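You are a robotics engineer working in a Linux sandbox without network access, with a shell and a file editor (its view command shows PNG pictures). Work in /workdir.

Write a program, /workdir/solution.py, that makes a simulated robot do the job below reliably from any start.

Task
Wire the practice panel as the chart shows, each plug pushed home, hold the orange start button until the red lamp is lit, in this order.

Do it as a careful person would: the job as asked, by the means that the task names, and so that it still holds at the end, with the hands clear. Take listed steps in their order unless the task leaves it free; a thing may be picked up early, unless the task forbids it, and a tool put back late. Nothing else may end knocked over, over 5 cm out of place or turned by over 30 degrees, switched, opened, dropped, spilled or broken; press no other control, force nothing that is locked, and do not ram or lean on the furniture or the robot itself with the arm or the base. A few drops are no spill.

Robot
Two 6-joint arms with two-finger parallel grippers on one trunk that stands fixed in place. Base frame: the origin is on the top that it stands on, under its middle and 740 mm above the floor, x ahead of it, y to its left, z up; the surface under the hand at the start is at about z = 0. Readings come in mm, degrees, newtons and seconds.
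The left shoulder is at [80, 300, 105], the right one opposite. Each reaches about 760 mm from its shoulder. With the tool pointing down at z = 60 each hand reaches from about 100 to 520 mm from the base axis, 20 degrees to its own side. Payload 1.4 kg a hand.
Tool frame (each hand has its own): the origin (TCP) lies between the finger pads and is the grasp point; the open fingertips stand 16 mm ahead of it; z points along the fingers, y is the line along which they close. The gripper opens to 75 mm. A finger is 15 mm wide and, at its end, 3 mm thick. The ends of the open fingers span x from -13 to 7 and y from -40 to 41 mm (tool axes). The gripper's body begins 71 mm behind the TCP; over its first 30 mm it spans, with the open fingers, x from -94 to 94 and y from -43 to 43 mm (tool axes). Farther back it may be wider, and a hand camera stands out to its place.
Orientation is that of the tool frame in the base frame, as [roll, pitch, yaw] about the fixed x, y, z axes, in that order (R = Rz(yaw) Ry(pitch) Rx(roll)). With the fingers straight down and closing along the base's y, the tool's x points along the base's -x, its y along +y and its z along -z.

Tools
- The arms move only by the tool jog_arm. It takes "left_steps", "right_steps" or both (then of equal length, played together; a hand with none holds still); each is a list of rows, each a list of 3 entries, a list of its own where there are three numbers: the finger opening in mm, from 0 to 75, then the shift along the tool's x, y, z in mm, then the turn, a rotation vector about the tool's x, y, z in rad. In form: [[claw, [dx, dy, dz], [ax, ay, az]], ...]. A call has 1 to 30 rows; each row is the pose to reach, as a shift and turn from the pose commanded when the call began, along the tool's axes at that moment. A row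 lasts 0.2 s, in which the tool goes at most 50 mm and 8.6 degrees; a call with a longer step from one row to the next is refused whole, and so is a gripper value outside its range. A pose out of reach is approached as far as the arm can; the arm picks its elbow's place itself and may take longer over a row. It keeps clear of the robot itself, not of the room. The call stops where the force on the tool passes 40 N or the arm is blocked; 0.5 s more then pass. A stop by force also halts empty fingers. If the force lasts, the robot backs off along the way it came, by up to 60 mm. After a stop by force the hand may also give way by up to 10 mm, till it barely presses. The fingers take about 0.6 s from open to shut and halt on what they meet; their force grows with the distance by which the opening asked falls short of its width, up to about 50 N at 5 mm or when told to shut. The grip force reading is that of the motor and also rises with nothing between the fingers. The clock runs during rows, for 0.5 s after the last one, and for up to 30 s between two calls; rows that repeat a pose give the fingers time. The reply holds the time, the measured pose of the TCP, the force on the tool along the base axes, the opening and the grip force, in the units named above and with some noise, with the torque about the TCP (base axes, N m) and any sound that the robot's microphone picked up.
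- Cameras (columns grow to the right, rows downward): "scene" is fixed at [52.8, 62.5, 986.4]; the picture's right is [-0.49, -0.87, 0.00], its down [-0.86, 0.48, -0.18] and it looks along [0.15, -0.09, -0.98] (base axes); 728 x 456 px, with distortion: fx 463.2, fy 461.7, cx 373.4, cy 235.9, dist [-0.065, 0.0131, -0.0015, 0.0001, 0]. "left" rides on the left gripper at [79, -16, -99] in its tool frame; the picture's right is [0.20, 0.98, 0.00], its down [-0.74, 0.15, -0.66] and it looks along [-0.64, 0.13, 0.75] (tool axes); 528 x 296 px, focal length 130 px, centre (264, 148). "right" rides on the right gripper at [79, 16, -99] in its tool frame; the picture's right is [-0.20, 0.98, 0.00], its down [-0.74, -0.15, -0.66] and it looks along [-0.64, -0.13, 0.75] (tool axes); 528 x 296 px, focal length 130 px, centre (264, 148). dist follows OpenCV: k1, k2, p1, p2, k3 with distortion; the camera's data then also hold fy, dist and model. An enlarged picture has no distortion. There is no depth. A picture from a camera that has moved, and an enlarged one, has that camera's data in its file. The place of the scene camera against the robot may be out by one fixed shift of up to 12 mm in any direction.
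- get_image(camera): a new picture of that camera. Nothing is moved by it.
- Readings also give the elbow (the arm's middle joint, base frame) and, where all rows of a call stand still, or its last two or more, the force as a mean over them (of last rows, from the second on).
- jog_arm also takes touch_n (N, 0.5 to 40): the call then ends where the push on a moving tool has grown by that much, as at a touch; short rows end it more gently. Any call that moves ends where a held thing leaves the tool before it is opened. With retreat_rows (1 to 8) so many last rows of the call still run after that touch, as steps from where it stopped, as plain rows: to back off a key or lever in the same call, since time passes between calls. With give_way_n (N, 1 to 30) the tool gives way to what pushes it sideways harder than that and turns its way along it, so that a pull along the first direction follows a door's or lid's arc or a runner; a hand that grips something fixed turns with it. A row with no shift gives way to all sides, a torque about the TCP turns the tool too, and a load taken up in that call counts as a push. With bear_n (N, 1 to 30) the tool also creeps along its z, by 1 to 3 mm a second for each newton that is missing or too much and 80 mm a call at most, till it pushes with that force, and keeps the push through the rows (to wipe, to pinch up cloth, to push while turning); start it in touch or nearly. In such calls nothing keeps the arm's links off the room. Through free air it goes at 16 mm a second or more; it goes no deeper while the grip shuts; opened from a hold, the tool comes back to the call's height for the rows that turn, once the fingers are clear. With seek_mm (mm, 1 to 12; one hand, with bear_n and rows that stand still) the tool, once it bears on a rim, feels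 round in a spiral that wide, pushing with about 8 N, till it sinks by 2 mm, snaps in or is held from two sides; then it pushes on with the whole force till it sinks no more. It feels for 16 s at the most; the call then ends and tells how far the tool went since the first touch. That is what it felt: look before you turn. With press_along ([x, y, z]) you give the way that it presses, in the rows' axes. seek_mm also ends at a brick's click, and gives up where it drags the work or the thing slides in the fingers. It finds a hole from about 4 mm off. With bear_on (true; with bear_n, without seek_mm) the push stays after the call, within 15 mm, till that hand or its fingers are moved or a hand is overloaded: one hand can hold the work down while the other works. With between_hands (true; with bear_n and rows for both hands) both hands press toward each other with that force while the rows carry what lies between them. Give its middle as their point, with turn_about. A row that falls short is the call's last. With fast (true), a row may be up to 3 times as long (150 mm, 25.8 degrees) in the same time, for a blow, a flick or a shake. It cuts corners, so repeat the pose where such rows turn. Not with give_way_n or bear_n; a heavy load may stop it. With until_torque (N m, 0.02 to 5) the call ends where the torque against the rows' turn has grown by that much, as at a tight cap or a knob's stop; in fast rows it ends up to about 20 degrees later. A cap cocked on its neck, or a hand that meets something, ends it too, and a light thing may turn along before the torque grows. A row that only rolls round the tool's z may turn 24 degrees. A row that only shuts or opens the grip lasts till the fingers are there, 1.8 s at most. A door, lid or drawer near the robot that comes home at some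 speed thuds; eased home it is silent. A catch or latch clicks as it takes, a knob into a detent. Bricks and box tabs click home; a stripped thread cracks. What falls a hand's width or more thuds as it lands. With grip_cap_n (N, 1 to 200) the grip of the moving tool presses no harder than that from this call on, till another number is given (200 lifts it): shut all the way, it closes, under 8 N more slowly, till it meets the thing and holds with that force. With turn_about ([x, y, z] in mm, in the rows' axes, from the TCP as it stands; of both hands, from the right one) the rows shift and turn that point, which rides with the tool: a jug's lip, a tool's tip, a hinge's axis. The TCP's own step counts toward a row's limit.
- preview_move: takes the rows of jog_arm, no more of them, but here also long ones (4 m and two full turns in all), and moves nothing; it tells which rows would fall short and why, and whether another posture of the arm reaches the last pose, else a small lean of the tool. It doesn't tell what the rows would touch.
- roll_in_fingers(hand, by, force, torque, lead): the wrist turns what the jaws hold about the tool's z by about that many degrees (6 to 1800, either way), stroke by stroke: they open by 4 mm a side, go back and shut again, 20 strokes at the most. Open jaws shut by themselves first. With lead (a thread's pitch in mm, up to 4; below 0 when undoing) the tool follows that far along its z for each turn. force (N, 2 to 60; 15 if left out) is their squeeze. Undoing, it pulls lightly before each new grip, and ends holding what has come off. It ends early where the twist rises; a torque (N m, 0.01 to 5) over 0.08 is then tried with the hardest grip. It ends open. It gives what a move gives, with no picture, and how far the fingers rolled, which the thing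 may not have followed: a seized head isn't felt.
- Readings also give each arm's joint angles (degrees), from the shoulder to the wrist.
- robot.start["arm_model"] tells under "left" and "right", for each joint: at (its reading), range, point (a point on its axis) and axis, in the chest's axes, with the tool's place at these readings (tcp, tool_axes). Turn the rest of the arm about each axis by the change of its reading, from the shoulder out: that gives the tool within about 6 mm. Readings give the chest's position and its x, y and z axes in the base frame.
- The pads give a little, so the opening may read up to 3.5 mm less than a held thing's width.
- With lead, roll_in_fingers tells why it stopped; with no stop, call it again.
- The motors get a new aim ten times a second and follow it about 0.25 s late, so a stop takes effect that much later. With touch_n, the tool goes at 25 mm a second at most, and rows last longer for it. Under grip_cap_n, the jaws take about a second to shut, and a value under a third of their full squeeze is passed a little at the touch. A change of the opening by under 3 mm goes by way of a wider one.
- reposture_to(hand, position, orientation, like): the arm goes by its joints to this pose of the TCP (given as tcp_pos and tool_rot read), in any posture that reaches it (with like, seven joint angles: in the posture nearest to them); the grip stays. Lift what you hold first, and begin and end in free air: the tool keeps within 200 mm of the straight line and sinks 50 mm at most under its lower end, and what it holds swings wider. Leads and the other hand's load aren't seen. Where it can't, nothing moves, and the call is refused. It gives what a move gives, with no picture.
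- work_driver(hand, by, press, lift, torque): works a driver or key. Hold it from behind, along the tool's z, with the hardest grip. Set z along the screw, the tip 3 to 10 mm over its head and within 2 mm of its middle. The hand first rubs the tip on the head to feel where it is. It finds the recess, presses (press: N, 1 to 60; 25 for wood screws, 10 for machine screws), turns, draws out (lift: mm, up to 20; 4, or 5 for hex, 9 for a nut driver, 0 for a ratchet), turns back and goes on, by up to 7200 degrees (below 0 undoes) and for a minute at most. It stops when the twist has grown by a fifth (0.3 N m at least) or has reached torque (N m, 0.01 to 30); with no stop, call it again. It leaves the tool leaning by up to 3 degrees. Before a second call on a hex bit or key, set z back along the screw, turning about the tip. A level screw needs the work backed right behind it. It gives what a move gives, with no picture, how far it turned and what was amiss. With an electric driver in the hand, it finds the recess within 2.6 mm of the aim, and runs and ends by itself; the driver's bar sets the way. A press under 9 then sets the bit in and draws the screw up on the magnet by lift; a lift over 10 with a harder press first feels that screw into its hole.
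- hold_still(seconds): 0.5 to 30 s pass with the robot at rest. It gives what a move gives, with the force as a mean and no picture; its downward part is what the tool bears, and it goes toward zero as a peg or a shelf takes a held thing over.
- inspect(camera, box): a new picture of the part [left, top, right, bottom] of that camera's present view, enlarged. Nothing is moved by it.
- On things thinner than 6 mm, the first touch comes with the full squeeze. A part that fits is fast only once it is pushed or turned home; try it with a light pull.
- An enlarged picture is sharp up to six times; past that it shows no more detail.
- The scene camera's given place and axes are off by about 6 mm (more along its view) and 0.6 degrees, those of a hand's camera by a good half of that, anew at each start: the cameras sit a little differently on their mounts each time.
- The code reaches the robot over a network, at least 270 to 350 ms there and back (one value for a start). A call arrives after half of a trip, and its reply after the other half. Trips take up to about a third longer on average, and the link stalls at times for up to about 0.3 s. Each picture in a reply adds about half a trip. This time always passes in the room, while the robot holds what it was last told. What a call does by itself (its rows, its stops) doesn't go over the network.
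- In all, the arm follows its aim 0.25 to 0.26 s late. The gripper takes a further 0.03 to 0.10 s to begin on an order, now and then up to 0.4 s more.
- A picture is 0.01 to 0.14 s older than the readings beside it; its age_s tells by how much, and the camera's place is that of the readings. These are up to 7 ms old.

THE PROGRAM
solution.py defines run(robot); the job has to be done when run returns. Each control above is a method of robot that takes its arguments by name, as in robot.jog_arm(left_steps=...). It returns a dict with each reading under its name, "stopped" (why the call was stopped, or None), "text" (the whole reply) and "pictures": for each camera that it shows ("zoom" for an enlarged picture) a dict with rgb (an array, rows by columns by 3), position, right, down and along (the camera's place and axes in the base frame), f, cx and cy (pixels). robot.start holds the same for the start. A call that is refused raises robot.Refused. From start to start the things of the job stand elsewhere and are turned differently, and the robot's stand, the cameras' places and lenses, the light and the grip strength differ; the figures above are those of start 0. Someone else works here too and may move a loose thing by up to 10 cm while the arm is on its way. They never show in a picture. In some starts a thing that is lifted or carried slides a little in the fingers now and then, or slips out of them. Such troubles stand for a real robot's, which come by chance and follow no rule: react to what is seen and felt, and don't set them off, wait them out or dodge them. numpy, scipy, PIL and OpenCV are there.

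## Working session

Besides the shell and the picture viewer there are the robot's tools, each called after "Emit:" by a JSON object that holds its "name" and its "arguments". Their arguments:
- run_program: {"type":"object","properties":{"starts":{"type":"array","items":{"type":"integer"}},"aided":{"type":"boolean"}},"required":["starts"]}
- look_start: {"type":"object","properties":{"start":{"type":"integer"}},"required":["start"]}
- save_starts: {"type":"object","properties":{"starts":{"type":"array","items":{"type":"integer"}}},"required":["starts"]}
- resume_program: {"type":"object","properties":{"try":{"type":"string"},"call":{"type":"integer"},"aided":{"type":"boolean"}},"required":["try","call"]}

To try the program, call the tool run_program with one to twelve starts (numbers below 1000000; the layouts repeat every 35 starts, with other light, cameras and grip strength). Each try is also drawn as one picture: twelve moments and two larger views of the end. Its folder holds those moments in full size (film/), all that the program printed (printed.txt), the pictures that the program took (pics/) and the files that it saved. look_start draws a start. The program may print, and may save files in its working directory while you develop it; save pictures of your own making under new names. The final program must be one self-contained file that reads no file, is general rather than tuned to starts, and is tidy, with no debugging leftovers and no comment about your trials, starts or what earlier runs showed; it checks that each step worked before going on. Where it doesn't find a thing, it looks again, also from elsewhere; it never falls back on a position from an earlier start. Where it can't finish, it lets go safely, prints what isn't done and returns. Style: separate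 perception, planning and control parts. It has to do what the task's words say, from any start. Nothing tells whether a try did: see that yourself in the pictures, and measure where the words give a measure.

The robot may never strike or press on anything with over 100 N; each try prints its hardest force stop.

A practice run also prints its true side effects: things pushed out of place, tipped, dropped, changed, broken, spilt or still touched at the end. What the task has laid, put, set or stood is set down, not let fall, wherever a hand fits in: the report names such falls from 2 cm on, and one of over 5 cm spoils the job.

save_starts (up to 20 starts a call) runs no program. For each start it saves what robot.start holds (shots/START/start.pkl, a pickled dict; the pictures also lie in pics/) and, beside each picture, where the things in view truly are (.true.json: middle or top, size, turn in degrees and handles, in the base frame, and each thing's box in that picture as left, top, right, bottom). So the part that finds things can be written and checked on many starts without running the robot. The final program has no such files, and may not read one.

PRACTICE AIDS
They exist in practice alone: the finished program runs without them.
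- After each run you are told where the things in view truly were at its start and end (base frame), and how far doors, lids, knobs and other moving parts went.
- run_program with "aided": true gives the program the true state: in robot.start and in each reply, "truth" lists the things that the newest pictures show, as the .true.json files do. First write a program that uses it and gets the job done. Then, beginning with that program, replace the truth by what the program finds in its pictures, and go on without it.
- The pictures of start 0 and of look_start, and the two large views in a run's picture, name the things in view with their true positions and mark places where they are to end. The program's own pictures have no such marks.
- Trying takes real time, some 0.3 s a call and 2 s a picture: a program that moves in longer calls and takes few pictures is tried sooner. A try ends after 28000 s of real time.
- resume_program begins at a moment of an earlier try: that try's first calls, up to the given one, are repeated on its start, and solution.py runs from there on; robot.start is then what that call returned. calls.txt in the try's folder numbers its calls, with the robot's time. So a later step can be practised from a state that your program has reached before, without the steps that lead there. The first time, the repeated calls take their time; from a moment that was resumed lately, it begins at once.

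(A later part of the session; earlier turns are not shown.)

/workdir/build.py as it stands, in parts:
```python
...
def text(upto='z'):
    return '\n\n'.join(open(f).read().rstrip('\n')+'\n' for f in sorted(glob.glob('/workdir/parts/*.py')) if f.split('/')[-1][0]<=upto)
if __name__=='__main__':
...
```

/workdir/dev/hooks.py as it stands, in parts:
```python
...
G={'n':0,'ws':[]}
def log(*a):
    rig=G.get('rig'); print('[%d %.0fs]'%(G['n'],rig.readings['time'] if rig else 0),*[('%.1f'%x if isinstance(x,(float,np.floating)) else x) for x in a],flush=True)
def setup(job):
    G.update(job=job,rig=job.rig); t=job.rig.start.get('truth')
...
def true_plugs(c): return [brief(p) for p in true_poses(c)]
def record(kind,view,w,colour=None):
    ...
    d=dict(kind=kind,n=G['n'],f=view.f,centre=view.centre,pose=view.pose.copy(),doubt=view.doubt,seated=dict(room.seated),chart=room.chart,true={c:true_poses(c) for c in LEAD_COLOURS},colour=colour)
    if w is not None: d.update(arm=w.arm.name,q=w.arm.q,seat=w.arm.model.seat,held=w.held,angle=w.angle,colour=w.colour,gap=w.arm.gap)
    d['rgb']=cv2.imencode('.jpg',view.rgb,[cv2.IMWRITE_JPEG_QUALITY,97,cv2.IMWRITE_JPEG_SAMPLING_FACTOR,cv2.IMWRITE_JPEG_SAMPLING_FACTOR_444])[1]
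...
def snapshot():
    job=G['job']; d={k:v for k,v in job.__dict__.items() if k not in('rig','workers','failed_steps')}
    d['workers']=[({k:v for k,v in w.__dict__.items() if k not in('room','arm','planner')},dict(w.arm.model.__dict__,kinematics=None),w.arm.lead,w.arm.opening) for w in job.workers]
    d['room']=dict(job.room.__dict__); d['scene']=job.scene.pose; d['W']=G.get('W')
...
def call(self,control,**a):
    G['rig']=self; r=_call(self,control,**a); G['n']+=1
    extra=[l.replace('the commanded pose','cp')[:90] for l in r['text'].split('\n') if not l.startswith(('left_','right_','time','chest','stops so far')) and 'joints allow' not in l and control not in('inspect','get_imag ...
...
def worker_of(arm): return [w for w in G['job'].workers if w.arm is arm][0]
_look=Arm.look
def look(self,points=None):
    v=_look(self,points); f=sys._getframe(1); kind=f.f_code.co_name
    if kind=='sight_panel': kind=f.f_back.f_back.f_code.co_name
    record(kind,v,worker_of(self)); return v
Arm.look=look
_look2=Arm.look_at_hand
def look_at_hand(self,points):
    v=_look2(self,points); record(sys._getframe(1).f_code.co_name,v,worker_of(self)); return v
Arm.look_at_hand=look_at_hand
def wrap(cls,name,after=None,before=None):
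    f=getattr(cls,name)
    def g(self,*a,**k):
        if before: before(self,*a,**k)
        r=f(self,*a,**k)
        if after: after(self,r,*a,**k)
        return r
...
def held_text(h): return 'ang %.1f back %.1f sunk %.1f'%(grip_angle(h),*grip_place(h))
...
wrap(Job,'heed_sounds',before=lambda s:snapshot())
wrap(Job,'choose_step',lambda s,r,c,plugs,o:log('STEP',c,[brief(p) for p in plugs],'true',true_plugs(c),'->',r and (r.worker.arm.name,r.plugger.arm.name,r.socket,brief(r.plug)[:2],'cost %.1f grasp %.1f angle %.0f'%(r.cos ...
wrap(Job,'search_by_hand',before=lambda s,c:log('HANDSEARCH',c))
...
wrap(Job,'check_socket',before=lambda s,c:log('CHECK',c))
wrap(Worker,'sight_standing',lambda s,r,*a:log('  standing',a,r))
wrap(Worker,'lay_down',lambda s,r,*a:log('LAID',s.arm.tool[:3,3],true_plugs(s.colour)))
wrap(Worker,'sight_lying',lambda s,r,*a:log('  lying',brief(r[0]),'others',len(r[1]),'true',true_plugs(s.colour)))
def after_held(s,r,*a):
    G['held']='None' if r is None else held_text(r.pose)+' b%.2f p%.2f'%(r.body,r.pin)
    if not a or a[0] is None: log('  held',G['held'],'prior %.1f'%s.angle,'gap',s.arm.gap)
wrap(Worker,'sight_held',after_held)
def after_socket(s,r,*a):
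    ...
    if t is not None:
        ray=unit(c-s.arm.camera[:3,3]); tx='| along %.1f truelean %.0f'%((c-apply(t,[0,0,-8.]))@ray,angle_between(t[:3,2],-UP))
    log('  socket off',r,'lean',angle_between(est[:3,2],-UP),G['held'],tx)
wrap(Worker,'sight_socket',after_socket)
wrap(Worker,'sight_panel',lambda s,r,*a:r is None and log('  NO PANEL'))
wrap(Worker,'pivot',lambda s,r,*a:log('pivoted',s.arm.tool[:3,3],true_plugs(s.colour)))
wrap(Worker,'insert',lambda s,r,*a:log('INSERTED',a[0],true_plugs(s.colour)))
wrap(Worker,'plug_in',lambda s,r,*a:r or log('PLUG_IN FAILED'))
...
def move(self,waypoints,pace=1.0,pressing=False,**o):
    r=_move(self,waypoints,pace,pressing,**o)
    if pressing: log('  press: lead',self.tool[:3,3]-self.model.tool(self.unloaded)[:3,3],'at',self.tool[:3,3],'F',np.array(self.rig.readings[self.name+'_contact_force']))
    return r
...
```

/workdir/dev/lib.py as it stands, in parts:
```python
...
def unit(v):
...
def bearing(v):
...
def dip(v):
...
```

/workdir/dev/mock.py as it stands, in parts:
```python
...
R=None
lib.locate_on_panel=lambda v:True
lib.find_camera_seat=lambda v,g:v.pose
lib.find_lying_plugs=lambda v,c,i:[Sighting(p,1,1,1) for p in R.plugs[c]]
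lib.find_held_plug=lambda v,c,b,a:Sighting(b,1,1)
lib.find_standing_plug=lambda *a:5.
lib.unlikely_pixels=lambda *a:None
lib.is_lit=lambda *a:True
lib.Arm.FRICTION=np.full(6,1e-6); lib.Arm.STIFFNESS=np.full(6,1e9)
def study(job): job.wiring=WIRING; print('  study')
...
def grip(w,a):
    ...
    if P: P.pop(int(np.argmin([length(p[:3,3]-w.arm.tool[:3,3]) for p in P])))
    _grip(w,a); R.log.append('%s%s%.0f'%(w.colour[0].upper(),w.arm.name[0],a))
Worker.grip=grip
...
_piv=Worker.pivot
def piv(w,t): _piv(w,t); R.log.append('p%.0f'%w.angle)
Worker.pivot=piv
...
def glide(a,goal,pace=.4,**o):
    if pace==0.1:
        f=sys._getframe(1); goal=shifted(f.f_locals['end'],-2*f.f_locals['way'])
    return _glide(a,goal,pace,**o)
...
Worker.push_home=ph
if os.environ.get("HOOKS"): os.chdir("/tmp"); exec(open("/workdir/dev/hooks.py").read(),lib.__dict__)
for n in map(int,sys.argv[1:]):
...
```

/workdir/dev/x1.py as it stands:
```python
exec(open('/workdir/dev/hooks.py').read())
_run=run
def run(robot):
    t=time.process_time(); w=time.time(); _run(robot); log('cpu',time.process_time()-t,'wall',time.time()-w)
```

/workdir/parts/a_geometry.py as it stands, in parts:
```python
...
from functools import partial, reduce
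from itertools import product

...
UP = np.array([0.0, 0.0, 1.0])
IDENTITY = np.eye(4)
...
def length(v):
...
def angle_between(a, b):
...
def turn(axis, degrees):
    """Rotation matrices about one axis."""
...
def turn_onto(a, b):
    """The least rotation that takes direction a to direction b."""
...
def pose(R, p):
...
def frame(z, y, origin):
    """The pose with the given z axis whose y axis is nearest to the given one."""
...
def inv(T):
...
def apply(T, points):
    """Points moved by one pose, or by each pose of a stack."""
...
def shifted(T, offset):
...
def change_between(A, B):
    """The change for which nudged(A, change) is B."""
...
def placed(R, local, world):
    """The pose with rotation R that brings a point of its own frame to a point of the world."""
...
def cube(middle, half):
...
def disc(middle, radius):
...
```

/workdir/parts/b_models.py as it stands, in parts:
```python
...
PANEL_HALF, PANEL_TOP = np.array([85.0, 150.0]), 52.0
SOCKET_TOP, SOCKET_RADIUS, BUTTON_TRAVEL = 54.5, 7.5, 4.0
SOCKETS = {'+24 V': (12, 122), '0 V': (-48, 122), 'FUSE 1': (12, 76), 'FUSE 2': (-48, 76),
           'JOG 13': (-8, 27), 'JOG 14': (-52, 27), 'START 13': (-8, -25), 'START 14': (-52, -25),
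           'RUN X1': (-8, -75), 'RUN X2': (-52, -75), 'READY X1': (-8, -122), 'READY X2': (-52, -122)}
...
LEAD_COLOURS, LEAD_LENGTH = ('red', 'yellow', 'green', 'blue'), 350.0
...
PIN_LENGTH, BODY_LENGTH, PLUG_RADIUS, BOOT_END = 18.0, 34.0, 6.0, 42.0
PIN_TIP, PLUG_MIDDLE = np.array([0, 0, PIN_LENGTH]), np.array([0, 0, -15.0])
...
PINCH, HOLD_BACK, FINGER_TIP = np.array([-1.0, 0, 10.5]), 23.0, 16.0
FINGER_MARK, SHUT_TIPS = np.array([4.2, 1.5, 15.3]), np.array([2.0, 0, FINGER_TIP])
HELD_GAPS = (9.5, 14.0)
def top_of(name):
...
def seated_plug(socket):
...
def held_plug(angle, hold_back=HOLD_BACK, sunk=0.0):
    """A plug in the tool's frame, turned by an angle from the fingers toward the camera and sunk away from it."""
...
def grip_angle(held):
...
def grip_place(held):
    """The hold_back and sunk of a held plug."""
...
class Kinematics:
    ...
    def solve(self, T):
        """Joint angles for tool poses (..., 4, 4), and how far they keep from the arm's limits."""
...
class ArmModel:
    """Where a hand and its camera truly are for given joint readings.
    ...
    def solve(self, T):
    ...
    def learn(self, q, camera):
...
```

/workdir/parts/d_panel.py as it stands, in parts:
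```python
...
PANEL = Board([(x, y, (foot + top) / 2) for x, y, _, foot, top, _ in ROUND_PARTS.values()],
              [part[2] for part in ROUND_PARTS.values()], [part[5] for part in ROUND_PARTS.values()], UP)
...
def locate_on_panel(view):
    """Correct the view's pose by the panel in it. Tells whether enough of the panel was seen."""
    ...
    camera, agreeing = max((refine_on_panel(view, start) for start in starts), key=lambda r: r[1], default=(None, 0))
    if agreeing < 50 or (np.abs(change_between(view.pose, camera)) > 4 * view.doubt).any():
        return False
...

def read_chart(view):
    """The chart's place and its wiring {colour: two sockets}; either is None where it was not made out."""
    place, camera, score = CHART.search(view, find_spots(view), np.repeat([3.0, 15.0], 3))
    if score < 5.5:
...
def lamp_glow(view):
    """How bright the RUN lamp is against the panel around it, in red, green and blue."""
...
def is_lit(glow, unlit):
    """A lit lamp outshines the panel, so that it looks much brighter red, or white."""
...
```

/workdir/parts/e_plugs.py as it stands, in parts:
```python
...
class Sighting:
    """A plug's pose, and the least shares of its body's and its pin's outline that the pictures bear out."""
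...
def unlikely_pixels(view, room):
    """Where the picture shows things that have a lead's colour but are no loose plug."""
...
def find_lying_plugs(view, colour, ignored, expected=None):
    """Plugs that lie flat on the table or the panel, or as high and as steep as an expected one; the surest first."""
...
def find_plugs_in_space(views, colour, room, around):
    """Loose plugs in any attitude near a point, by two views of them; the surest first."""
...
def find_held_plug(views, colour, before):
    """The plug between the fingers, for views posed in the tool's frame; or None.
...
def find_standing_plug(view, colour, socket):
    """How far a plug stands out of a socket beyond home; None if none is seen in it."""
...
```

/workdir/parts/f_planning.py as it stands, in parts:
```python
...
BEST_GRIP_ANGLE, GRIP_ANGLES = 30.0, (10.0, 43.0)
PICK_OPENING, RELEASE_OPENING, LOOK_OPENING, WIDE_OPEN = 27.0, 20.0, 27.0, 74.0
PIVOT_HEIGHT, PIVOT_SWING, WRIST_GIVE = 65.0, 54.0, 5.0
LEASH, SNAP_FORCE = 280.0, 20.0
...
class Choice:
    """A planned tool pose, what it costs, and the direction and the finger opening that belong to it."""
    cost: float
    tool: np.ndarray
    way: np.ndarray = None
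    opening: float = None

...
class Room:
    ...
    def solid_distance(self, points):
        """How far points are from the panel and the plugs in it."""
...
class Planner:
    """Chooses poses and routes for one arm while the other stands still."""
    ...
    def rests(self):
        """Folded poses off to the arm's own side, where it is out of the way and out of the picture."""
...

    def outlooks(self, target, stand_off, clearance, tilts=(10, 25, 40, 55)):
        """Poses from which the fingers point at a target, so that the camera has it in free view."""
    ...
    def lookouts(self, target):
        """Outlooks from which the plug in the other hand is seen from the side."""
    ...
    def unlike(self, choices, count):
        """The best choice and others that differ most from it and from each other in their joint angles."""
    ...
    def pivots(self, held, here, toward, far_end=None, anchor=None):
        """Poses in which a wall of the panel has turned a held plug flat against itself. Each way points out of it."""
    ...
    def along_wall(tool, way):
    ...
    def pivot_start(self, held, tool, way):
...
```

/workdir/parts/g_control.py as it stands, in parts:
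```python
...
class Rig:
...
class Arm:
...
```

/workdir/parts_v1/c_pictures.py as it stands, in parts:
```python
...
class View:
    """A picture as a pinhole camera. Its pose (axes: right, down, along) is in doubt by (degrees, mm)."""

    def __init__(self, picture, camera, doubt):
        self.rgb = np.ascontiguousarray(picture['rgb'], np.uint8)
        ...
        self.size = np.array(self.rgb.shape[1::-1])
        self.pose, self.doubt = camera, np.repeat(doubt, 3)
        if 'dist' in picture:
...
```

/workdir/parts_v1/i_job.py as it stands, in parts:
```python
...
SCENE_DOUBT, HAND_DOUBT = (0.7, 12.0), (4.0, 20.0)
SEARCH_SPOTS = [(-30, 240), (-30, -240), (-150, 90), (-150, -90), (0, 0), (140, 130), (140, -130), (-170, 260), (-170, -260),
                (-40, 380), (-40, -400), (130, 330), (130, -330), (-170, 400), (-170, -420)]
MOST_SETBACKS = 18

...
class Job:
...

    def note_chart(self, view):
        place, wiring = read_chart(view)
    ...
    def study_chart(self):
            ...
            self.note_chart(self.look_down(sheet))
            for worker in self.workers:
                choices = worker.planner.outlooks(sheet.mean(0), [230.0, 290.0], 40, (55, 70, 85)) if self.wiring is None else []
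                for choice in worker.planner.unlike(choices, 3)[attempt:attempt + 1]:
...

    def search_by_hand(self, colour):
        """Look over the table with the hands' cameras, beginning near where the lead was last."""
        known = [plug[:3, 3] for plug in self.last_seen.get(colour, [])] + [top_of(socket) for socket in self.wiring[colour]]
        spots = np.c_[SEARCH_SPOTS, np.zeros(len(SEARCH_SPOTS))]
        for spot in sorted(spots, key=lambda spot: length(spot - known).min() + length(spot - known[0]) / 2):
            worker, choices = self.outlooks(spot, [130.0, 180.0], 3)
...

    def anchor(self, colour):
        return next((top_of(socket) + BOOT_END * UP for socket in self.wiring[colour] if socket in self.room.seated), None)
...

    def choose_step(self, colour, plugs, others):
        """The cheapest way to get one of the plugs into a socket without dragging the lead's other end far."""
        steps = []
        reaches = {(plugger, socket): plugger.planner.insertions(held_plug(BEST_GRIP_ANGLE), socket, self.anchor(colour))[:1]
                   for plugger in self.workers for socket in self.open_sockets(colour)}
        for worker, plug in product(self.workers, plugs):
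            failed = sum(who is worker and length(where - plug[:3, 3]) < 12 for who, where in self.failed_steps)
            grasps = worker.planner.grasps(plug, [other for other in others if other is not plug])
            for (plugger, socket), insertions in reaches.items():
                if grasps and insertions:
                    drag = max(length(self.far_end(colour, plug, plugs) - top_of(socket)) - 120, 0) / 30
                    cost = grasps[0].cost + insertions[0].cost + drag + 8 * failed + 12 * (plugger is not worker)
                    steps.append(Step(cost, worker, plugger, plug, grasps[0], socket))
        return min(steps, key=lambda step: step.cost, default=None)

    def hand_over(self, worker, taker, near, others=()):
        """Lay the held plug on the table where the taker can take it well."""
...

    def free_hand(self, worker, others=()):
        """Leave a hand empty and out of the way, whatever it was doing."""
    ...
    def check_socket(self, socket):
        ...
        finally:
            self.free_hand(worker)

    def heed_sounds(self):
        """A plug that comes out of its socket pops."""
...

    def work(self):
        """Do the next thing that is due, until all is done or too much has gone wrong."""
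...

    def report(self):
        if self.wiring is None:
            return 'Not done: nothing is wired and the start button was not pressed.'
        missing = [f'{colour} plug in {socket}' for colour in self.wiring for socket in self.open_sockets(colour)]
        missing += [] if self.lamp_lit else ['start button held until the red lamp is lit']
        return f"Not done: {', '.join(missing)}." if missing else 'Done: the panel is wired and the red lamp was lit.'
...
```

```bash
cd /workdir && cat > parts/h_skills.py <<'E'
# ======================================================================================================
# Skills: what one arm does by sight
# ======================================================================================================

HOME_TOLERANCE = 1.3


class Worker:
    """An arm with its planner and its camera. Its partner works the other arm, and watches when it plugs in.

    held is the pose of the plug in its fingers. far_end is where the lead's other plug is, and anchor the same
    if that one is seated."""

    def __init__(self, room, arm, other):
        self.room, self.arm, self.planner = room, arm, Planner(room, arm, other)
        self.partner = self.colour = self.held = self.anchor = self.far_end = None
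        self.seats, self.resting, self.watching = [], False, False

    def travel(self, goal, opening=None):
        """Go to a tool pose by a free route."""
        arm, loaded = self.arm, self.held is not None
        arm.opening, arm.model.fix = arm.opening if opening is None else opening, IDENTITY
        self.resting = self.watching = False
        for _ in range(2):
            route = self.planner.route(arm.model.solve(goal)[0], max(arm.gap, arm.opening), self.held, self.anchor if loaded else None)
            if route is None:
                raise Setback(f'the {arm.name} arm has no free route')
            if arm.move(route, 0.7 if loaded else 1.0):
                raise Setback(f'the {arm.name} arm met something on its way')
            if length(arm.tool[:3, 3] - goal[:3, 3]) < 15:
                return
        raise Setback(f'the {arm.name} arm fell short')

    def lift(self, height):
        """Raise the tool straight up, as far as the arm can."""
        for rise in (height, height / 2, height / 4):
            with suppress(Setback):
                return self.arm.glide(shifted(self.arm.tool, rise * UP))

    def rest(self):
        """Draw the arm back to its own side."""
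        for choice in [] if self.resting else self.planner.rests()[:4]:
            try:
                self.travel(choice.tool, WIDE_OPEN)
                self.resting = True
                break
            except Setback:
                self.lift(30)
        if not self.resting:
            raise Setback(f'the {self.arm.name} arm cannot draw back')

    # --- Seeing ---

    def sight(self, points):
        """Look at some points. If the panel is in the view, learn from it where the hand truly is."""
        view = self.arm.look(points)
        if locate_on_panel(view):
            self.arm.model.learn(self.arm.q, view.pose)
        return view

    def sight_fingers(self):
        """Learn where the camera sits on the hand from the open fingers, until two pictures agree on it."""
        arm = self.arm
        if len(self.seats) < 2 or np.sort(length(np.array(self.seats) - arm.model.seat[:3, 3]))[1] > 0.7:
            seat = find_camera_seat(arm.look_at_hand(cube(FINGER_MARK * [1, 0, 0.7], [1, 60, 22])), arm.gap)
            if seat is not None:
                self.seats.append(seat[:3, 3])
                arm.model.seat = pose(seat[:3, :3], np.median(self.seats, 0))

    def calibrate(self):
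        """Learn the camera's seat and the arm's errors from several views of the fingers and the panel."""
        self.sight_fingers()
        for choice in self.planner.unlike(self.planner.outlooks(PANEL_TOP * UP, [130.0, 190.0], 45), 9):
            with suppress(Setback):
                self.travel(choice.tool, WIDE_OPEN)
                self.sight_fingers()
                self.sight(cube(PANEL_TOP * UP, [115, 180, 0]))
            if len(self.arm.model.sightings) >= 4:
                break

    def watch(self, socket):
        """Go to where the camera has a socket and the partner's plug in view from the side, if it can."""
        for choice in self.planner.unlike(self.planner.lookouts(top_of(socket))[:80], 3):
            with suppress(Setback):
                self.travel(choice.tool, WIDE_OPEN)
                self.watching = self.sight(disc(top_of(socket), 90)).located
            if self.watching:
                break

    def sight_lying(self, plug, radius):
        """The loose plug that is nearest to where one was, and the other plugs in view."""
        middle = apply(plug, PLUG_MIDDLE)
        for wider in (1, 1.6):
            near_panel = radius > 100 and self.room.solid_distance(middle) < 50
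            view = (self.sight if near_panel else self.arm.look)(disc(middle, wider * radius))
            ignored = unlikely_pixels(view, self.room)
            found = {colour: find_lying_plugs(view, colour, ignored, plug if colour == self.colour else None)
                     for colour in LEAD_COLOURS}
            if found[self.colour]:
                found[self.colour].sort(key=lambda sighting: length(sighting.middle - middle) - 30 * sighting.worth)
                return found[self.colour].pop(0).pose, [sighting.pose for sighting in sum(found.values(), [])]
        raise Setback(f'no {self.colour} plug lies under the {self.arm.name} hand')

    def sight_rise(self, socket):
        """How far a plug stands out of a socket that is in view; None if none is seen in it."""
        lookers = [self] + [self.partner] * self.partner.watching
        views = [worker.sight(cube(top_of(socket) + 15 * UP, [45, 45, 20])) for worker in lookers]
        rises = [find_standing_plug(view, self.colour, socket) for view in views if view.located]
        rises = [rise for rise in rises if rise is not None]
        return np.mean(rises) if rises else None

    def examine(self, socket):
        """How far a plug stands out of a socket, looked at from several sides; None if the socket is empty."""
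        rises = []
        for choice in self.planner.unlike(self.planner.outlooks(top_of(socket) + 15 * UP, [110.0, 150.0], 25, (25, 40)), 4):
            with suppress(Setback):
                self.travel(choice.tool, WIDE_OPEN)
                rises += [rise for rise in [self.sight_rise(socket)] if rise is not None]
            if len(rises) > 1 or rises and rises[0] < HOME_TOLERANCE / 2:
                break
        return np.mean(rises) if rises else None

    def check_grip(self):
        if not HELD_GAPS[0] < self.arm.gap < HELD_GAPS[1]:
            self.held = None
            raise Setback(f'the {self.colour} plug is not in the fingers')

    def sight_held(self, own=None, side=None):
        """See how the plug lies in the fingers, in a view of the hand's own camera and maybe one from the side."""
        self.check_grip()
        own = own or self.arm.look_at_hand(cube(PINCH + [12, 0, 10], [36, 12, 30]))
        own.pose = self.arm.model.seat
        if side:
            side.pose = inv(self.arm.tool) @ side.pose
        for views in [[own, side], [side], [own]] if side else [[own]]:
            sighting = find_held_plug(views, self.colour, self.held)
            if sighting:
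                self.held = sighting.pose
                return sighting

    def sight_socket(self, socket):
        """Where the held pin's tip is from the top of a socket, by pictures that show both."""
        close, wide = (np.r_[disc(top_of(socket), radius), apply(self.arm.tool, cube(PINCH, 10))] for radius in (52, 130))
        own = self.sight(close)
        if not own.located and not self.sight(wide).located:
            raise Setback(f'the {self.arm.name} camera does not make out the panel around socket {socket}')
        self.sight_held(own, self.partner.sight(close) if self.partner.watching else None)
        return apply(self.arm.tool @ self.held, PIN_TIP) - top_of(socket)

    # --- Picking up and laying down ---

    def choose_grasp(self, plug, others):
        choices = self.planner.grasps(plug, others)
        if not choices:
            raise Setback(f'the {self.arm.name} hand cannot take the {self.colour} plug where it lies')
        return min(choices[:40], key=lambda c: c.cost + length(change_between(self.arm.tool, c.tool)[:3]) / 30)

    def approach(self, plug, grasp):
        """Come close over a loose plug, following it by sight. Gives its pose and the grasp."""
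        for _ in range(4):
            self.travel(shifted(grasp.tool, 70 * grasp.way), PICK_OPENING)
            before, (plug, others) = grasp, self.sight_lying(plug, 130)
            grasp = self.choose_grasp(plug, others)
            if length(change_between(before.tool, grasp.tool)) < 45:
                self.arm.opening = grasp.opening
                self.arm.settle(shifted(grasp.tool, 24 * grasp.way), PINCH, 3)
                before, (plug, others) = grasp, self.sight_lying(plug, 55)
                grasp = self.choose_grasp(plug, others)
                if length(change_between(before.tool, grasp.tool)) < 20:
                    return plug, grasp
        raise Setback(f'the {self.colour} plug does not lie still')

    def grip(self, plug):
        self.arm.set_fingers(0, grip_cap_n=200)
        self.held = held_plug(grip_angle(inv(self.arm.tool) @ plug))
        self.check_grip()

    def let_go(self):
        self.arm.set_fingers(RELEASE_OPENING)
        self.held = None
        self.lift(60)

    def pick(self, plug, grasp):
        """Set the fingertips on the ground to both sides of a loose plug, grip it and lift it."""
        arm = self.arm
        plug, grasp = self.approach(plug, grasp)
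        arm.opening = grasp.opening
        arm.settle(shifted(grasp.tool, 13 * grasp.way), PINCH, 1.5)
        arm.glide(shifted(grasp.tool, -2 * grasp.way), 0.15, pressing=True)
        arm.bear(shifted(grasp.tool, -2 * UP), SHUT_TIPS, 2.5)
        self.grip(plug)
        arm.glide(shifted(arm.tool, 40 * grasp.way))
        self.sight_held()

    def lay_down(self, berth):
        self.travel(shifted(berth.tool, 50 * UP))
        self.arm.glide(shifted(berth.tool, -2 * UP), 0.2, pressing=True)
        self.let_go()

    # --- Turning the plug in the fingers ---

    def pivot(self, toward):
        """Turn the plug in a light grip by leading its pin against the panel's wall until it lies flat on it."""
        arm = self.arm
        choices = self.planner.pivots(self.held, arm.tool[:3, 3], toward, self.far_end, self.anchor)
        if not choices:
            raise Setback('there is no place to turn the plug')
        end, way = choices[0].tool, choices[0].way
        start = self.planner.pivot_start(self.held, end, way)
        self.travel(shifted(start, 45 * UP))
        self.sight(disc(apply(end, PINCH) - 50 * way - 13 * UP, 85))
        self.check_grip()
        arm.settle(start, PINCH, 2)
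        arm.set_fingers(0, grip_cap_n=2)
        try:
            beyond, apart = 10.0, np.inf
            for _ in range(5):
                arm.glide(shifted(end, -beyond * way), 0.1, pressing=True)
                before, apart = apart, (apply(arm.tool, PINCH) - apply(end, PINCH)) @ way + 3.5
                if apart < 0 or before - apart < 0.6:
                    break
                beyond += min(1.5 + 1.2 * apart, 6)
            pressed = arm.tool
            arm.glide(shifted(pressed, -4 * way), pressing=True)
        finally:
            arm.set_fingers(0, grip_cap_n=200)
        turned = inv(pressed) @ frame(self.planner.along_wall(pressed, way), way, UP)
        self.held = held_plug(grip_angle(turned), grip_place(self.held)[0] - 1, 2.5)
        arm.glide(shifted(arm.tool, 12 * way))
        self.lift(50)
        self.sight_held()

    def is_straight(self):
        return GRIP_ANGLES[0] < grip_angle(self.held) < GRIP_ANGLES[1]

    def straighten(self, toward):
        """Bring the plug nearly in line with the fingers."""
        for _ in range(4):
            if not self.is_straight():
                self.pivot(toward)
        if not self.is_straight():
            raise Setback(f'the {self.colour} plug does not turn in the fingers')

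    # --- Plugging in ---

    def upright(self):
        """The tool's rotation in which the held plug points straight down."""
        return turn_onto((self.arm.tool @ self.held)[:3, 2], -UP) @ self.arm.tool[:3, :3]

    def line_up(self, socket):
        """Bring the pin's tip just over the socket's hole."""
        arm = self.arm
        for step in range(7):
            off = self.sight_socket(socket)
            lean, tip = angle_between((arm.tool @ self.held)[:3, 2], -UP), apply(self.held, PIN_TIP)
            if not GRIP_ANGLES[0] - 5 < grip_angle(self.held) < GRIP_ANGLES[1] + 4:
                raise Setback(f'the {self.colour} plug lies askew in the fingers')
            if off[2] < -2:
                self.lift(20)
            elif length(off[:2]) < 0.7 + 0.12 * step and off[2] < 6.5 and lean < 3:
                return
            else:
                height = 6 if off[2] > 14 else 3.5
                R = self.upright() if height > 5 or lean > 1.8 else arm.tool[:3, :3]
                arm.settle(placed(R, tip, top_of(socket) + height * UP), tip, 0.1 + 0.12 * height)

    def push_home(self, socket):
        """Push a plug whose pin is in the socket until it snaps in, rocking it if it binds. Tells whether it is home."""
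        arm, rig, front = self.arm, self.arm.rig, self.held[:3, 3]
        upright, since = self.upright(), len(rig.sounds)
        for force, rock in ((12, 0), (SNAP_FORCE, 0), (SNAP_FORCE, 2), (SNAP_FORCE, -2), (27, 0)):
            if arm.bear(placed(upright @ turn([0, 1, 0], np.float64(rock)), front, top_of(socket)), front, force):
                break
            if rig.heard('snap', since):
                break
        arm.bear(placed(upright, front, top_of(socket)), front, 2, 0.3)
        off = self.sight_socket(socket)
        return length(off[:2]) < 3 and off[2] + PIN_LENGTH < (4 if rig.heard('snap', since) else 0.8)

    def plug_in(self, socket):
        """Lead the pin into the socket and push it home. Tells whether that worked."""
        for _ in range(3):
            self.line_up(socket)
            self.arm.bear(shifted(self.arm.tool, -11 * UP), apply(self.held, PIN_TIP), 3, 0.08)
            off = self.sight_socket(socket)
            if off[2] < -3 and length(off[:2]) < 3 and self.push_home(socket):
                return True
            self.lift(25)
        return False

    def leave_seated(self, socket):
        """Let go of a plug in a socket. Tells whether it is then seen to be home."""
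        self.room.seated[socket] = self.colour
        self.let_go()
        rise = self.sight_rise(socket)
        return rise is not None and rise < HOME_TOLERANCE

    def insert(self, socket):
        """Put the held plug into a socket, from one side after another. Tells whether it was seen to stay home."""
        tried = []
        for _ in range(3):
            self.partner.rest()
            self.straighten(top_of(socket))
            choices = self.planner.insertions(self.held, socket, self.anchor)
            if not choices:
                raise Setback(f'the {self.arm.name} hand cannot reach socket {socket}')
            tool = min(choices, key=lambda c: c.cost + 5 * sum(length(change_between(c.tool, t)[:3]) < 35 for t in tried)).tool
            try:
                self.travel(shifted(tool, (PIN_LENGTH + 30) * UP))
                self.check_grip()
                self.partner.watch(socket)
                if self.plug_in(socket):
                    return self.leave_seated(socket)
            except Setback:
                self.check_grip()
                self.lift(30)
            tried += [tool] * self.is_straight()
        raise Setback(f'the {self.colour} plug does not go into socket {socket}')

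    def reseat(self, socket, rise):
        """Take hold of a plug that stands out of its socket, and push it home. Tells whether it was seen to stay so."""
        choices = self.planner.insertions(held_plug(BEST_GRIP_ANGLE), socket)
        if not choices:
            raise Setback(f'the {self.arm.name} hand cannot reach socket {socket}')
        self.travel(shifted(choices[0].tool, 60 * UP), PICK_OPENING)
        self.partner.watch(socket)
        try:
            for height in (35, rise):
                self.sight(disc(top_of(socket), 70))
                self.arm.settle(shifted(choices[0].tool, height * UP), PINCH, 1.2)
            self.grip(seated_plug(socket))
            self.sight_socket(socket)
            self.push_home(socket)
        finally:
            home = self.leave_seated(socket)
        return home

    # --- Pressing the button ---

    def hold_start(self, press):
        """Hold START down until the RUN lamp is seen to light. Tells whether it did."""
        arm, around = self.arm, disc((top_of('START') + top_of('RUN')) / 2, 85)
        self.travel(shifted(press.tool, 70 * UP), 0)
        for height in (20, 4):
            self.sight(around)
            arm.settle(shifted(press.tool, height * UP), SHUT_TIPS, 1.5)
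        try:
            view = self.sight(around)
            if not view.located:
                raise Setback(f'the {arm.name} camera does not make out the button')
            unlit = lamp_glow(view)
            for force in (5, 5, 9, 9, 14, 14):
                arm.bear(shifted(press.tool, -BUTTON_TRAVEL * UP), SHUT_TIPS, force)
                arm.rig.call('hold_still', seconds=2)
                if is_lit(lamp_glow(self.sight(around)), unlit):
                    return True
            return False
        finally:
            self.lift(70)
E
python - <<'E'
def edit(p):
    global s,path
    path='/workdir/parts/'+p; s=open(path).read()
def save(): open(path,'w').write(s)
def sub(old,new):
    global s
    assert s.count(old)==1,(s.count(old),old); s=s.replace(old,new)
def between(a,b,new):
    global s
    i=s.index(a); j=s.index(b,i); s=s[:i]+new+s[j:]
edit('c_pictures.py')
sub('''    """A picture as a pinhole camera. Its pose (axes: right, down, along) is in doubt by (degrees, mm)."""''','''    """A picture as a pinhole camera. Its pose (axes: right, down, along) is in doubt by (degrees, mm).

    located tells whether the pose has been corrected by the panel in the picture."""''')
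sub("self.pose, self.doubt = camera, np.repeat(doubt, 3)","self.pose, self.doubt, self.located = camera, np.repeat(doubt, 3), False")
save()
edit('d_panel.py')
between("    if agreeing < 50 or","\n\ndef read_chart","""    if agreeing >= 50 and (np.abs(change_between(view.pose, camera)) < 4 * view.doubt).all():
        view.pose, view.located = camera, True
    return view.located
""")
save()
edit('f_planning.py')
sub("PICK_OPENING, RELEASE_OPENING, LOOK_OPENING, WIDE_OPEN = 27.0, 20.0, 27.0, 74.0","PICK_OPENING, RELEASE_OPENING, WIDE_OPEN = 27.0, 20.0, 74.0")
s=s.replace('LOOK_OPENING','WIDE_OPEN')
save()
edit('i_job.py')
between("SEARCH_SPOTS =","MOST_SET","""SEARCH_SPOTS = np.array([(x, side * y, 0.0) for side in (1, -1) for x, y in
                         [(0, 70), (-20, 210), (-150, 90), (140, 130), (-170, 260), (-40, 380), (130, 330), (-170, 410)]])
""")
sub('''    cost: float
    worker: Worker
''','''    cost: float
    failures: int
    worker: Worker
''')
between("    def outlooks(self, target","    def note_chart","")
between("        for worker in self.workers:\n            worker.rest(WIDE","        for worker in self.workers:\n            worker.calibrate","""        for worker, partner in zip(self.workers, self.workers[::-1]):
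            worker.partner = partner
            worker.rest()
""")
between("    def search_by_hand","    def anchor(",'''    def search_spot(self, spot, colour):
        """Look at a spot with a hand's camera. On and beside the panel, where a plug may hang or lean, from several sides."""
        options = [(worker, worker.planner.outlooks(spot, [130.0, 180.0], 35)) for worker in self.workers]
        worker, choices = min(options, key=lambda option: option[1][0].cost if option[1] else np.inf)
        near_panel, choices, views = self.room.solid_distance(spot) < 100, worker.planner.unlike(choices, 3), []
        worker.partner.rest()
        for choice in choices if near_panel else choices[self.setbacks.count(colour) % max(len(choices), 1):][:1]:
            with suppress(Setback):
                worker.travel(choice.tool, WIDE_OPEN)
                views.append(worker.sight(cube(spot + 30 * UP, [110, 110, 30])))
        pairs = sorted(combinations(views, 2), key=lambda pair: abs(angle_between(pair[0].eye - spot, pair[1].eye - spot) - 55))
        for pair in pairs[:2]:
            sightings = find_plugs_in_space(pair, colour, self.room, spot)
            if sightings:
                return [sighting.pose for sighting in sightings]
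        return self.loose_plugs(views, colour)

    def search_by_hand(self, colour):
        """Look over the table with the hands' cameras, beginning near where the lead was last."""
        known = [plug[:3, 3] for plug in self.last_seen.get(colour, [])] + [top_of(socket) for socket in self.wiring[colour]]
        try:
            for spot in sorted(SEARCH_SPOTS, key=lambda spot: length(spot - known).min() + length(spot - known[0]) / 2):
                plugs = self.search_spot(spot, colour)
                if plugs:
                    self.last_seen[colour] = plugs
                    return plugs
            return []
        finally:
            self.clear_hands()

    # --- Wiring ---

    def open_sockets(self, colour):
        return [socket for socket in self.wiring[colour] if socket not in self.room.seated]

    def open_leads(self):
        """The leads that are still to be wired, from right to left: a finished lead's loop hangs over the sockets near it."""
        return sorted(filter(self.open_sockets, self.wiring), key=lambda c: np.mean([SOCKETS[s][1] for s in self.open_sockets(c)]))

''')
between("    def choose_step","    def hand_over",'''    def choose_step(self, colour, plugs, others):
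        """The cheapest way to get one of the plugs into a socket. The nearer plug and the nearer socket come first."""
        steps = []
        reaches = {(plugger, socket): plugger.planner.insertions(held_plug(BEST_GRIP_ANGLE), socket, self.anchor(colour))[:1]
                   for plugger in self.workers for socket in self.open_sockets(colour)}
        for worker, plug in product(self.workers, plugs):
            failures = sum(who is worker and length(where - plug[:3, 3]) < 12 for who, where in self.failed_steps)
            grasps = worker.planner.grasps(plug, [other for other in others if length(other[:3, 3] - plug[:3, 3]) > 12])
            for (plugger, socket), insertions in reaches.items():
                if grasps and insertions:
                    far = length(np.mean(plugs, 0)[:3, 3] - top_of(socket)) / 10 + self.room.solid_distance(plug[:3, 3]) / 40
                    cost = grasps[0].cost + insertions[0].cost + far + 8 * failures + 12 * (plugger is not worker)
                    steps.append(Step(cost, failures, worker, plugger, plug, grasps[0], socket))
        return min(steps, key=lambda step: step.cost, default=None)

''')
between("    def free_hand","    def heed_sounds",'''    def clear_hands(self, others=()):
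        """Leave the hands empty and out of the way, whatever they were doing."""
        for worker in sorted(self.workers, key=lambda worker: not worker.watching):
            if worker.held is not None:
                with suppress(Setback):
                    self.hand_over(worker, worker, worker.arm.tool[:3, 3], others)
            if worker.arm.opening < RELEASE_OPENING:
                worker.let_go()
            with suppress(Setback):
                worker.rest()

    def find_step(self, colour):
        """Find the lead's loose plugs and plan for one. Gives the step and the poses of all other loose plugs."""
        found = self.search_from_above()
        step = self.choose_step(colour, found[colour], sum(found.values(), []))
        if step is None or step.failures >= 2:
            found[colour] = self.search_by_hand(colour)
            step = self.choose_step(colour, found[colour], sum(found.values(), []))
        if step is None and found[colour]:
            raise Setback(f'no {colour} plug lies where a hand can take it')
        if step is None:
            self.doubtful.update(self.open_sockets(colour))
            raise Setback(f'no loose {colour} plug was found')
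        worker = step.worker
        worker.colour, worker.anchor, worker.far_end = colour, self.anchor(colour), self.far_end(colour, step.plug, found[colour])
        return step, [other for other in sum(found.values(), []) if length(other[:3, 3] - step.plug[:3, 3]) > 12]

    def wire_one(self, colour):
        """Get one more plug of a lead into its socket, or at least to a better place."""
        step, others = self.find_step(colour)
        try:
            step.worker.pick(step.plug, step.grasp)
            if step.plugger is not step.worker:
                self.hand_over(step.worker, step.plugger, top_of(step.socket), others)
            elif not step.worker.insert(step.socket):
                self.doubtful.add(step.socket)
        except Setback:
            self.failed_steps.append((step.worker, step.plug[:3, 3]))
            if step.worker.held is None and length(step.worker.arm.tool[:2, 3] - top_of(step.socket)[:2]) < 25:
                self.doubtful.add(step.socket)
            raise
        finally:
            self.clear_hands(others)

    def check_socket(self, socket):
        """See whether the right plug is home in a socket, and push it home if it stands out."""
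        colour = next(colour for colour, pair in self.wiring.items() if socket in pair)
        self.room.seated.pop(socket, None)
        reaches = [(worker, worker.planner.insertions(held_plug(BEST_GRIP_ANGLE), socket)) for worker in self.workers]
        worker = min(reaches, key=lambda reach: reach[1][0].cost if reach[1] else np.inf)[0]
        worker.colour = colour
        try:
            rise = worker.examine(socket)
            if rise is not None and rise < HOME_TOLERANCE:
                self.room.seated[socket] = colour
            elif rise is not None:
                self.lamp_lit = False
                if not worker.reseat(socket, rise):
                    raise Setback(f'the {colour} plug is not home in socket {socket}')
            self.doubtful.remove(socket)
        finally:
            self.clear_hands()

''')
sub("            self.free_hand(worker)\n        if not self.lamp_lit","            self.clear_hands()\n        if not self.lamp_lit")
between("    def work(self)","    def report",'''    def due_tasks(self):
        """What is to be done, by name. The button comes only when the wiring is whole."""
        tasks = {socket: partial(self.check_socket, socket) for socket in sorted(self.doubtful)}
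        tasks.update({colour: partial(self.wire_one, colour) for colour in self.open_leads()
                      if not self.doubtful & set(self.open_sockets(colour))})
        self.lamp_lit &= not self.open_leads()
        return tasks if tasks or self.lamp_lit else {'button': self.start_circuit}

    def work(self):
        """Do one task after another, putting off those that keep failing, until all is done or too much has gone wrong."""
        for _ in range(60):
            self.heed_sounds()
            tasks = self.due_tasks()
            if not tasks or len(self.setbacks) >= MOST_SETBACKS:
                return
            name = min(tasks, key=lambda name: self.setbacks.count(name) // 3)
            try:
                tasks[name]()
            except Setback as setback:
                print(f'Setback: {setback}.')
                self.setbacks.append(name)

''')
sub("for socket in self.open_sockets(colour)]\n        missing +=","for socket in self.wiring[colour]\n                   if socket in self.doubtful or socket not in self.room.seated]\n        missing +=")
save()
edit('a_geometry.py'); sub('from itertools import product','from itertools import combinations, product'); save()
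E
python build.py && python -c "import sys; sys.path.insert(0,'dev'); import lib" && grep -n "free_hand\|sight_panel\|\.angle\b" parts/*
```

```text
(no output)
```

```bash
cd /workdir && python - <<'E'
def edit(p):
    global s,path
    path='/workdir/'+p; s=open(path).read()
def save(): open(path,'w').write(s)
def sub(old,new):
    global s
    assert s.count(old)==1,(s.count(old),old); s=s.replace(old,new)
def between(a,b,new):
    global s
    i=s.index(a); j=s.index(b,i); s=s[:i]+new+s[j:]
edit('parts/h_skills.py'); sub("return GRIP_ANGLES[0] < grip_angle(self.held) < GRIP_ANGLES[1]\n","return bool(GRIP_ANGLES[0] < grip_angle(self.held) < GRIP_ANGLES[1])\n"); save()
edit('dev/hooks.py')
between("def log(*a)","def setup",'''class TimeUp(Exception): pass
def log(*a):
    rig=G.get('rig')
    with open('log.txt','a') as f: print('[%d %.0fs]'%(G['n'],rig.readings['time'] if rig else 0),*[('%.1f'%x if isinstance(x,(float,np.floating)) else x) for x in a],file=f)
''')
sub("held=w.held,angle=w.angle,","held=w.held,tool=w.arm.tool,")
sub("if k not in('room','arm','planner')","if k not in('room','arm','planner','partner')")
sub("    G['rig']=self; r=_call","    if self.readings['time']>G.get('cap',1e9): raise TimeUp()\n    G['rig']=self; r=_call")
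between("_look=Arm.look","_look2=",'''_look=Arm.look
def look(self,points=None):
    v=_look(self,points); f=sys._getframe(1); kind=f.f_code.co_name
    if kind!='sight': record(kind,v,worker_of(self))
    return v
Arm.look=look
_sight=Worker.sight
def sight(self,points):
    v=_sight(self,points); f=sys._getframe(1)
    while f.f_code.co_name.startswith('<'): f=f.f_back
    kind=f.f_code.co_name+('_side' if self.watching else '')
    record(kind,v,self)
    if not v.located: log('  no panel',kind)
    return v
Worker.sight=sight
''')
sub("wrap(Worker,'sight_standing',lambda s,r,*a:log('  standing',a,r))","""wrap(Worker,'examine',lambda s,r,*a:log('  examined',a,r,true_plugs(s.colour)))
wrap(Worker,'watch',lambda s,r,*a:log('  watch',s.watching,'eye',s.arm.camera[:3,3]-top_of(a[0]),'side %.2f'%abs(unit(s.arm.camera[:3,3]-top_of(a[0]))@s.partner.arm.tool[:3,1]),'holder az %.0f'%bearing(s.partner.arm.camera[:3,3]-top_of(a[0]))))
wrap(Worker,'grip',lambda s,r,*a:log('  grip',held_text(s.held),'at',s.arm.tool[:3,3]))
wrap(Worker,'reseat',lambda s,r,*a:log('RESEATED',a,r,true_plugs(s.colour)))
_fs=find_standing_plug
def find_standing_plug(*a):
    r=_fs(*a); log('  rise',r); return r
_fh=find_held_plug
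def find_held_plug(views,*a):
    r=_fh(views,*a); G['nv']=len(views); return r""")
between("def after_held","wrap(Worker,'sight_held'","""def after_held(s,r,*a):
    G['held']='None' if r is None else held_text(r.pose)+' y%.1f b%.2f p%.2f v%d'%(r.pose[1,3],r.body,r.pin,G['nv'])
    if not a: log('  held',G['held'],'gap',s.arm.gap)
""")
sub("tx='| along %.1f truelean %.0f'%((c-apply(t,[0,0,-8.]))@ray,angle_between(t[:3,2],-UP))","tx='| err %s truelean %.0f'%(c-apply(t,[0,0,-8.]),angle_between(t[:3,2],-UP))")
sub("wrap(Worker,'sight_panel',lambda s,r,*a:r is None and log('  NO PANEL'))\n","")
sub("log('INSERTED',a[0],","log('INSERTED',a[0],r,")
sub("np.array(self.rig.readings[self.name+'_contact_force']))","np.array(self.rig.readings[self.name+'_contact_force']),'T',np.round(self.rig.readings[self.name+'_torque'],2).tolist())")
sub("'cost %.1f grasp %.1f angle %.0f'%(r.cost,r.grasp.cost,","'cost %.1f grasp %.1f open %.0f angle %.0f'%(r.cost,r.grasp.cost,r.grasp.opening,")
save()
open('/workdir/dev/x1.py','w').write('''exec(open('/workdir/dev/hooks.py').read())
_run=run
def run(robot):
    t=time.process_time(); w=time.time(); G['cap']=1500
    try: _run(robot)
    except TimeUp: print('dev time cap'); log('TIME CAP')
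    log('cpu',time.process_time()-t,'wall',time.time()-w)
''')
edit('dev/mock.py')
sub("lib.locate_on_panel=lambda v:True","def loc(v): v.located=True; return True\nlib.locate_on_panel=loc")
sub("lambda v,c,i:","lambda v,c,i,e=None:"); sub("lambda v,c,b,a:Sighting(b,1,1)","lambda v,c,b:Sighting(b,1,1)"); sub("lambda *a:5.","lambda *a:0.")
sub("lib.Arm.STIFFNESS=np.full(6,1e9)","\ndef bear(a,goal,point,force,pace=0.12): return a.move([a.model.solve(goal)[0]],pace,pressing=True)\nlib.Arm.bear=bear\nlib.ArmModel.learn=lambda s,q,c:s.sightings.append(0)")
sub("w.arm.name[0],a))","w.arm.name[0],grip_angle(w.held)))")
sub("def piv(w,t): _piv(w,t); R.log.append('p%.0f'%w.angle)","""def piv(w,t): _piv(w,t); R.log.append('p%.0f@%s'%(grip_angle(w.held),'%d,%d'%tuple(w.arm.tool[:2,3])))
_watch=Worker.watch
def watch(w,s):
    _watch(w,s); e=w.arm.camera[:3,3]-top_of(s); R.log.append('[%s az%.0f %s]'%(s,bearing(w.partner.arm.camera[:3,3]-top_of(s)),'s%.1f d%.0f e%.0f'%(abs(unit(e)@w.partner.arm.tool[:3,1]),length(e),-dip(e)) if w.watching else 'NOWATCH'))
Worker.watch=watch""")
sub("-2*f.f_locals['way']","-4*f.f_locals['way']")
save()
E
cd dev && time python mock.py 8 15
```

```text
start 8
Done: the panel is wired and the red lamp was lit.
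   Gr74 p25@89,-119 [RUN X1 az-138 s0.8 d281 e30] Gr74 p25@89,-128 [START 14 az-128 s0.8 d281 e30] Br66 p25@89,-128 [RUN X2 az-108 s0.7 d281 e33] Yl66 p25@89,120 [FUSE 2 az138 s0.8 d282 e30] Yl66 p25@89,128 [START 13 az98 s0.7 d282 e33] Rl74 p25@89,128 [+24 V az148 s0.8 d282 e30] Rl74 p25@89,60 [FUSE 1 az-152 s0.8 d330 e35] Br66 p25@89,-128 [0 V az-168 NOWATCH] | calls 218 544s sim 15s
start 15
Done: the panel is wired and the red lamp was lit.
   Gr66 p25@89,-119 [RUN X1 az-138 s0.8 d281 e30] Gr66 p25@89,-128 [START 14 az-128 s0.8 d281 e30] Br66 p25@89,-128 [RUN X2 az-108 s0.7 d281 e33] Yl74 p25@89,120 [FUSE 2 az138 s0.8 d282 e30] Yl90 p36@88,128 [START 13 az97 s0.8 d282 e33] Rl74 p25@89,128 [+24 V az148 s0.8 d282 e30] Rl74 p25@89,60 [FUSE 1 az-152 s0.8 d330 e35] Br66 p25@89,-128 [0 V az-168 s0.6 d329 e35] | calls 221 558s sim 19s/workdir/dev/lib.py:1148: RuntimeWarning: invalid value encountered in arcsin
  skew, to_turn = np.degrees(np.arcsin(skew)), np.abs(np.degrees(np.arctan2(across, along)) - BEST_GRIP_ANGLE)

real	0m34.383s
user	0m33.280s
sys	0m1.277s
```

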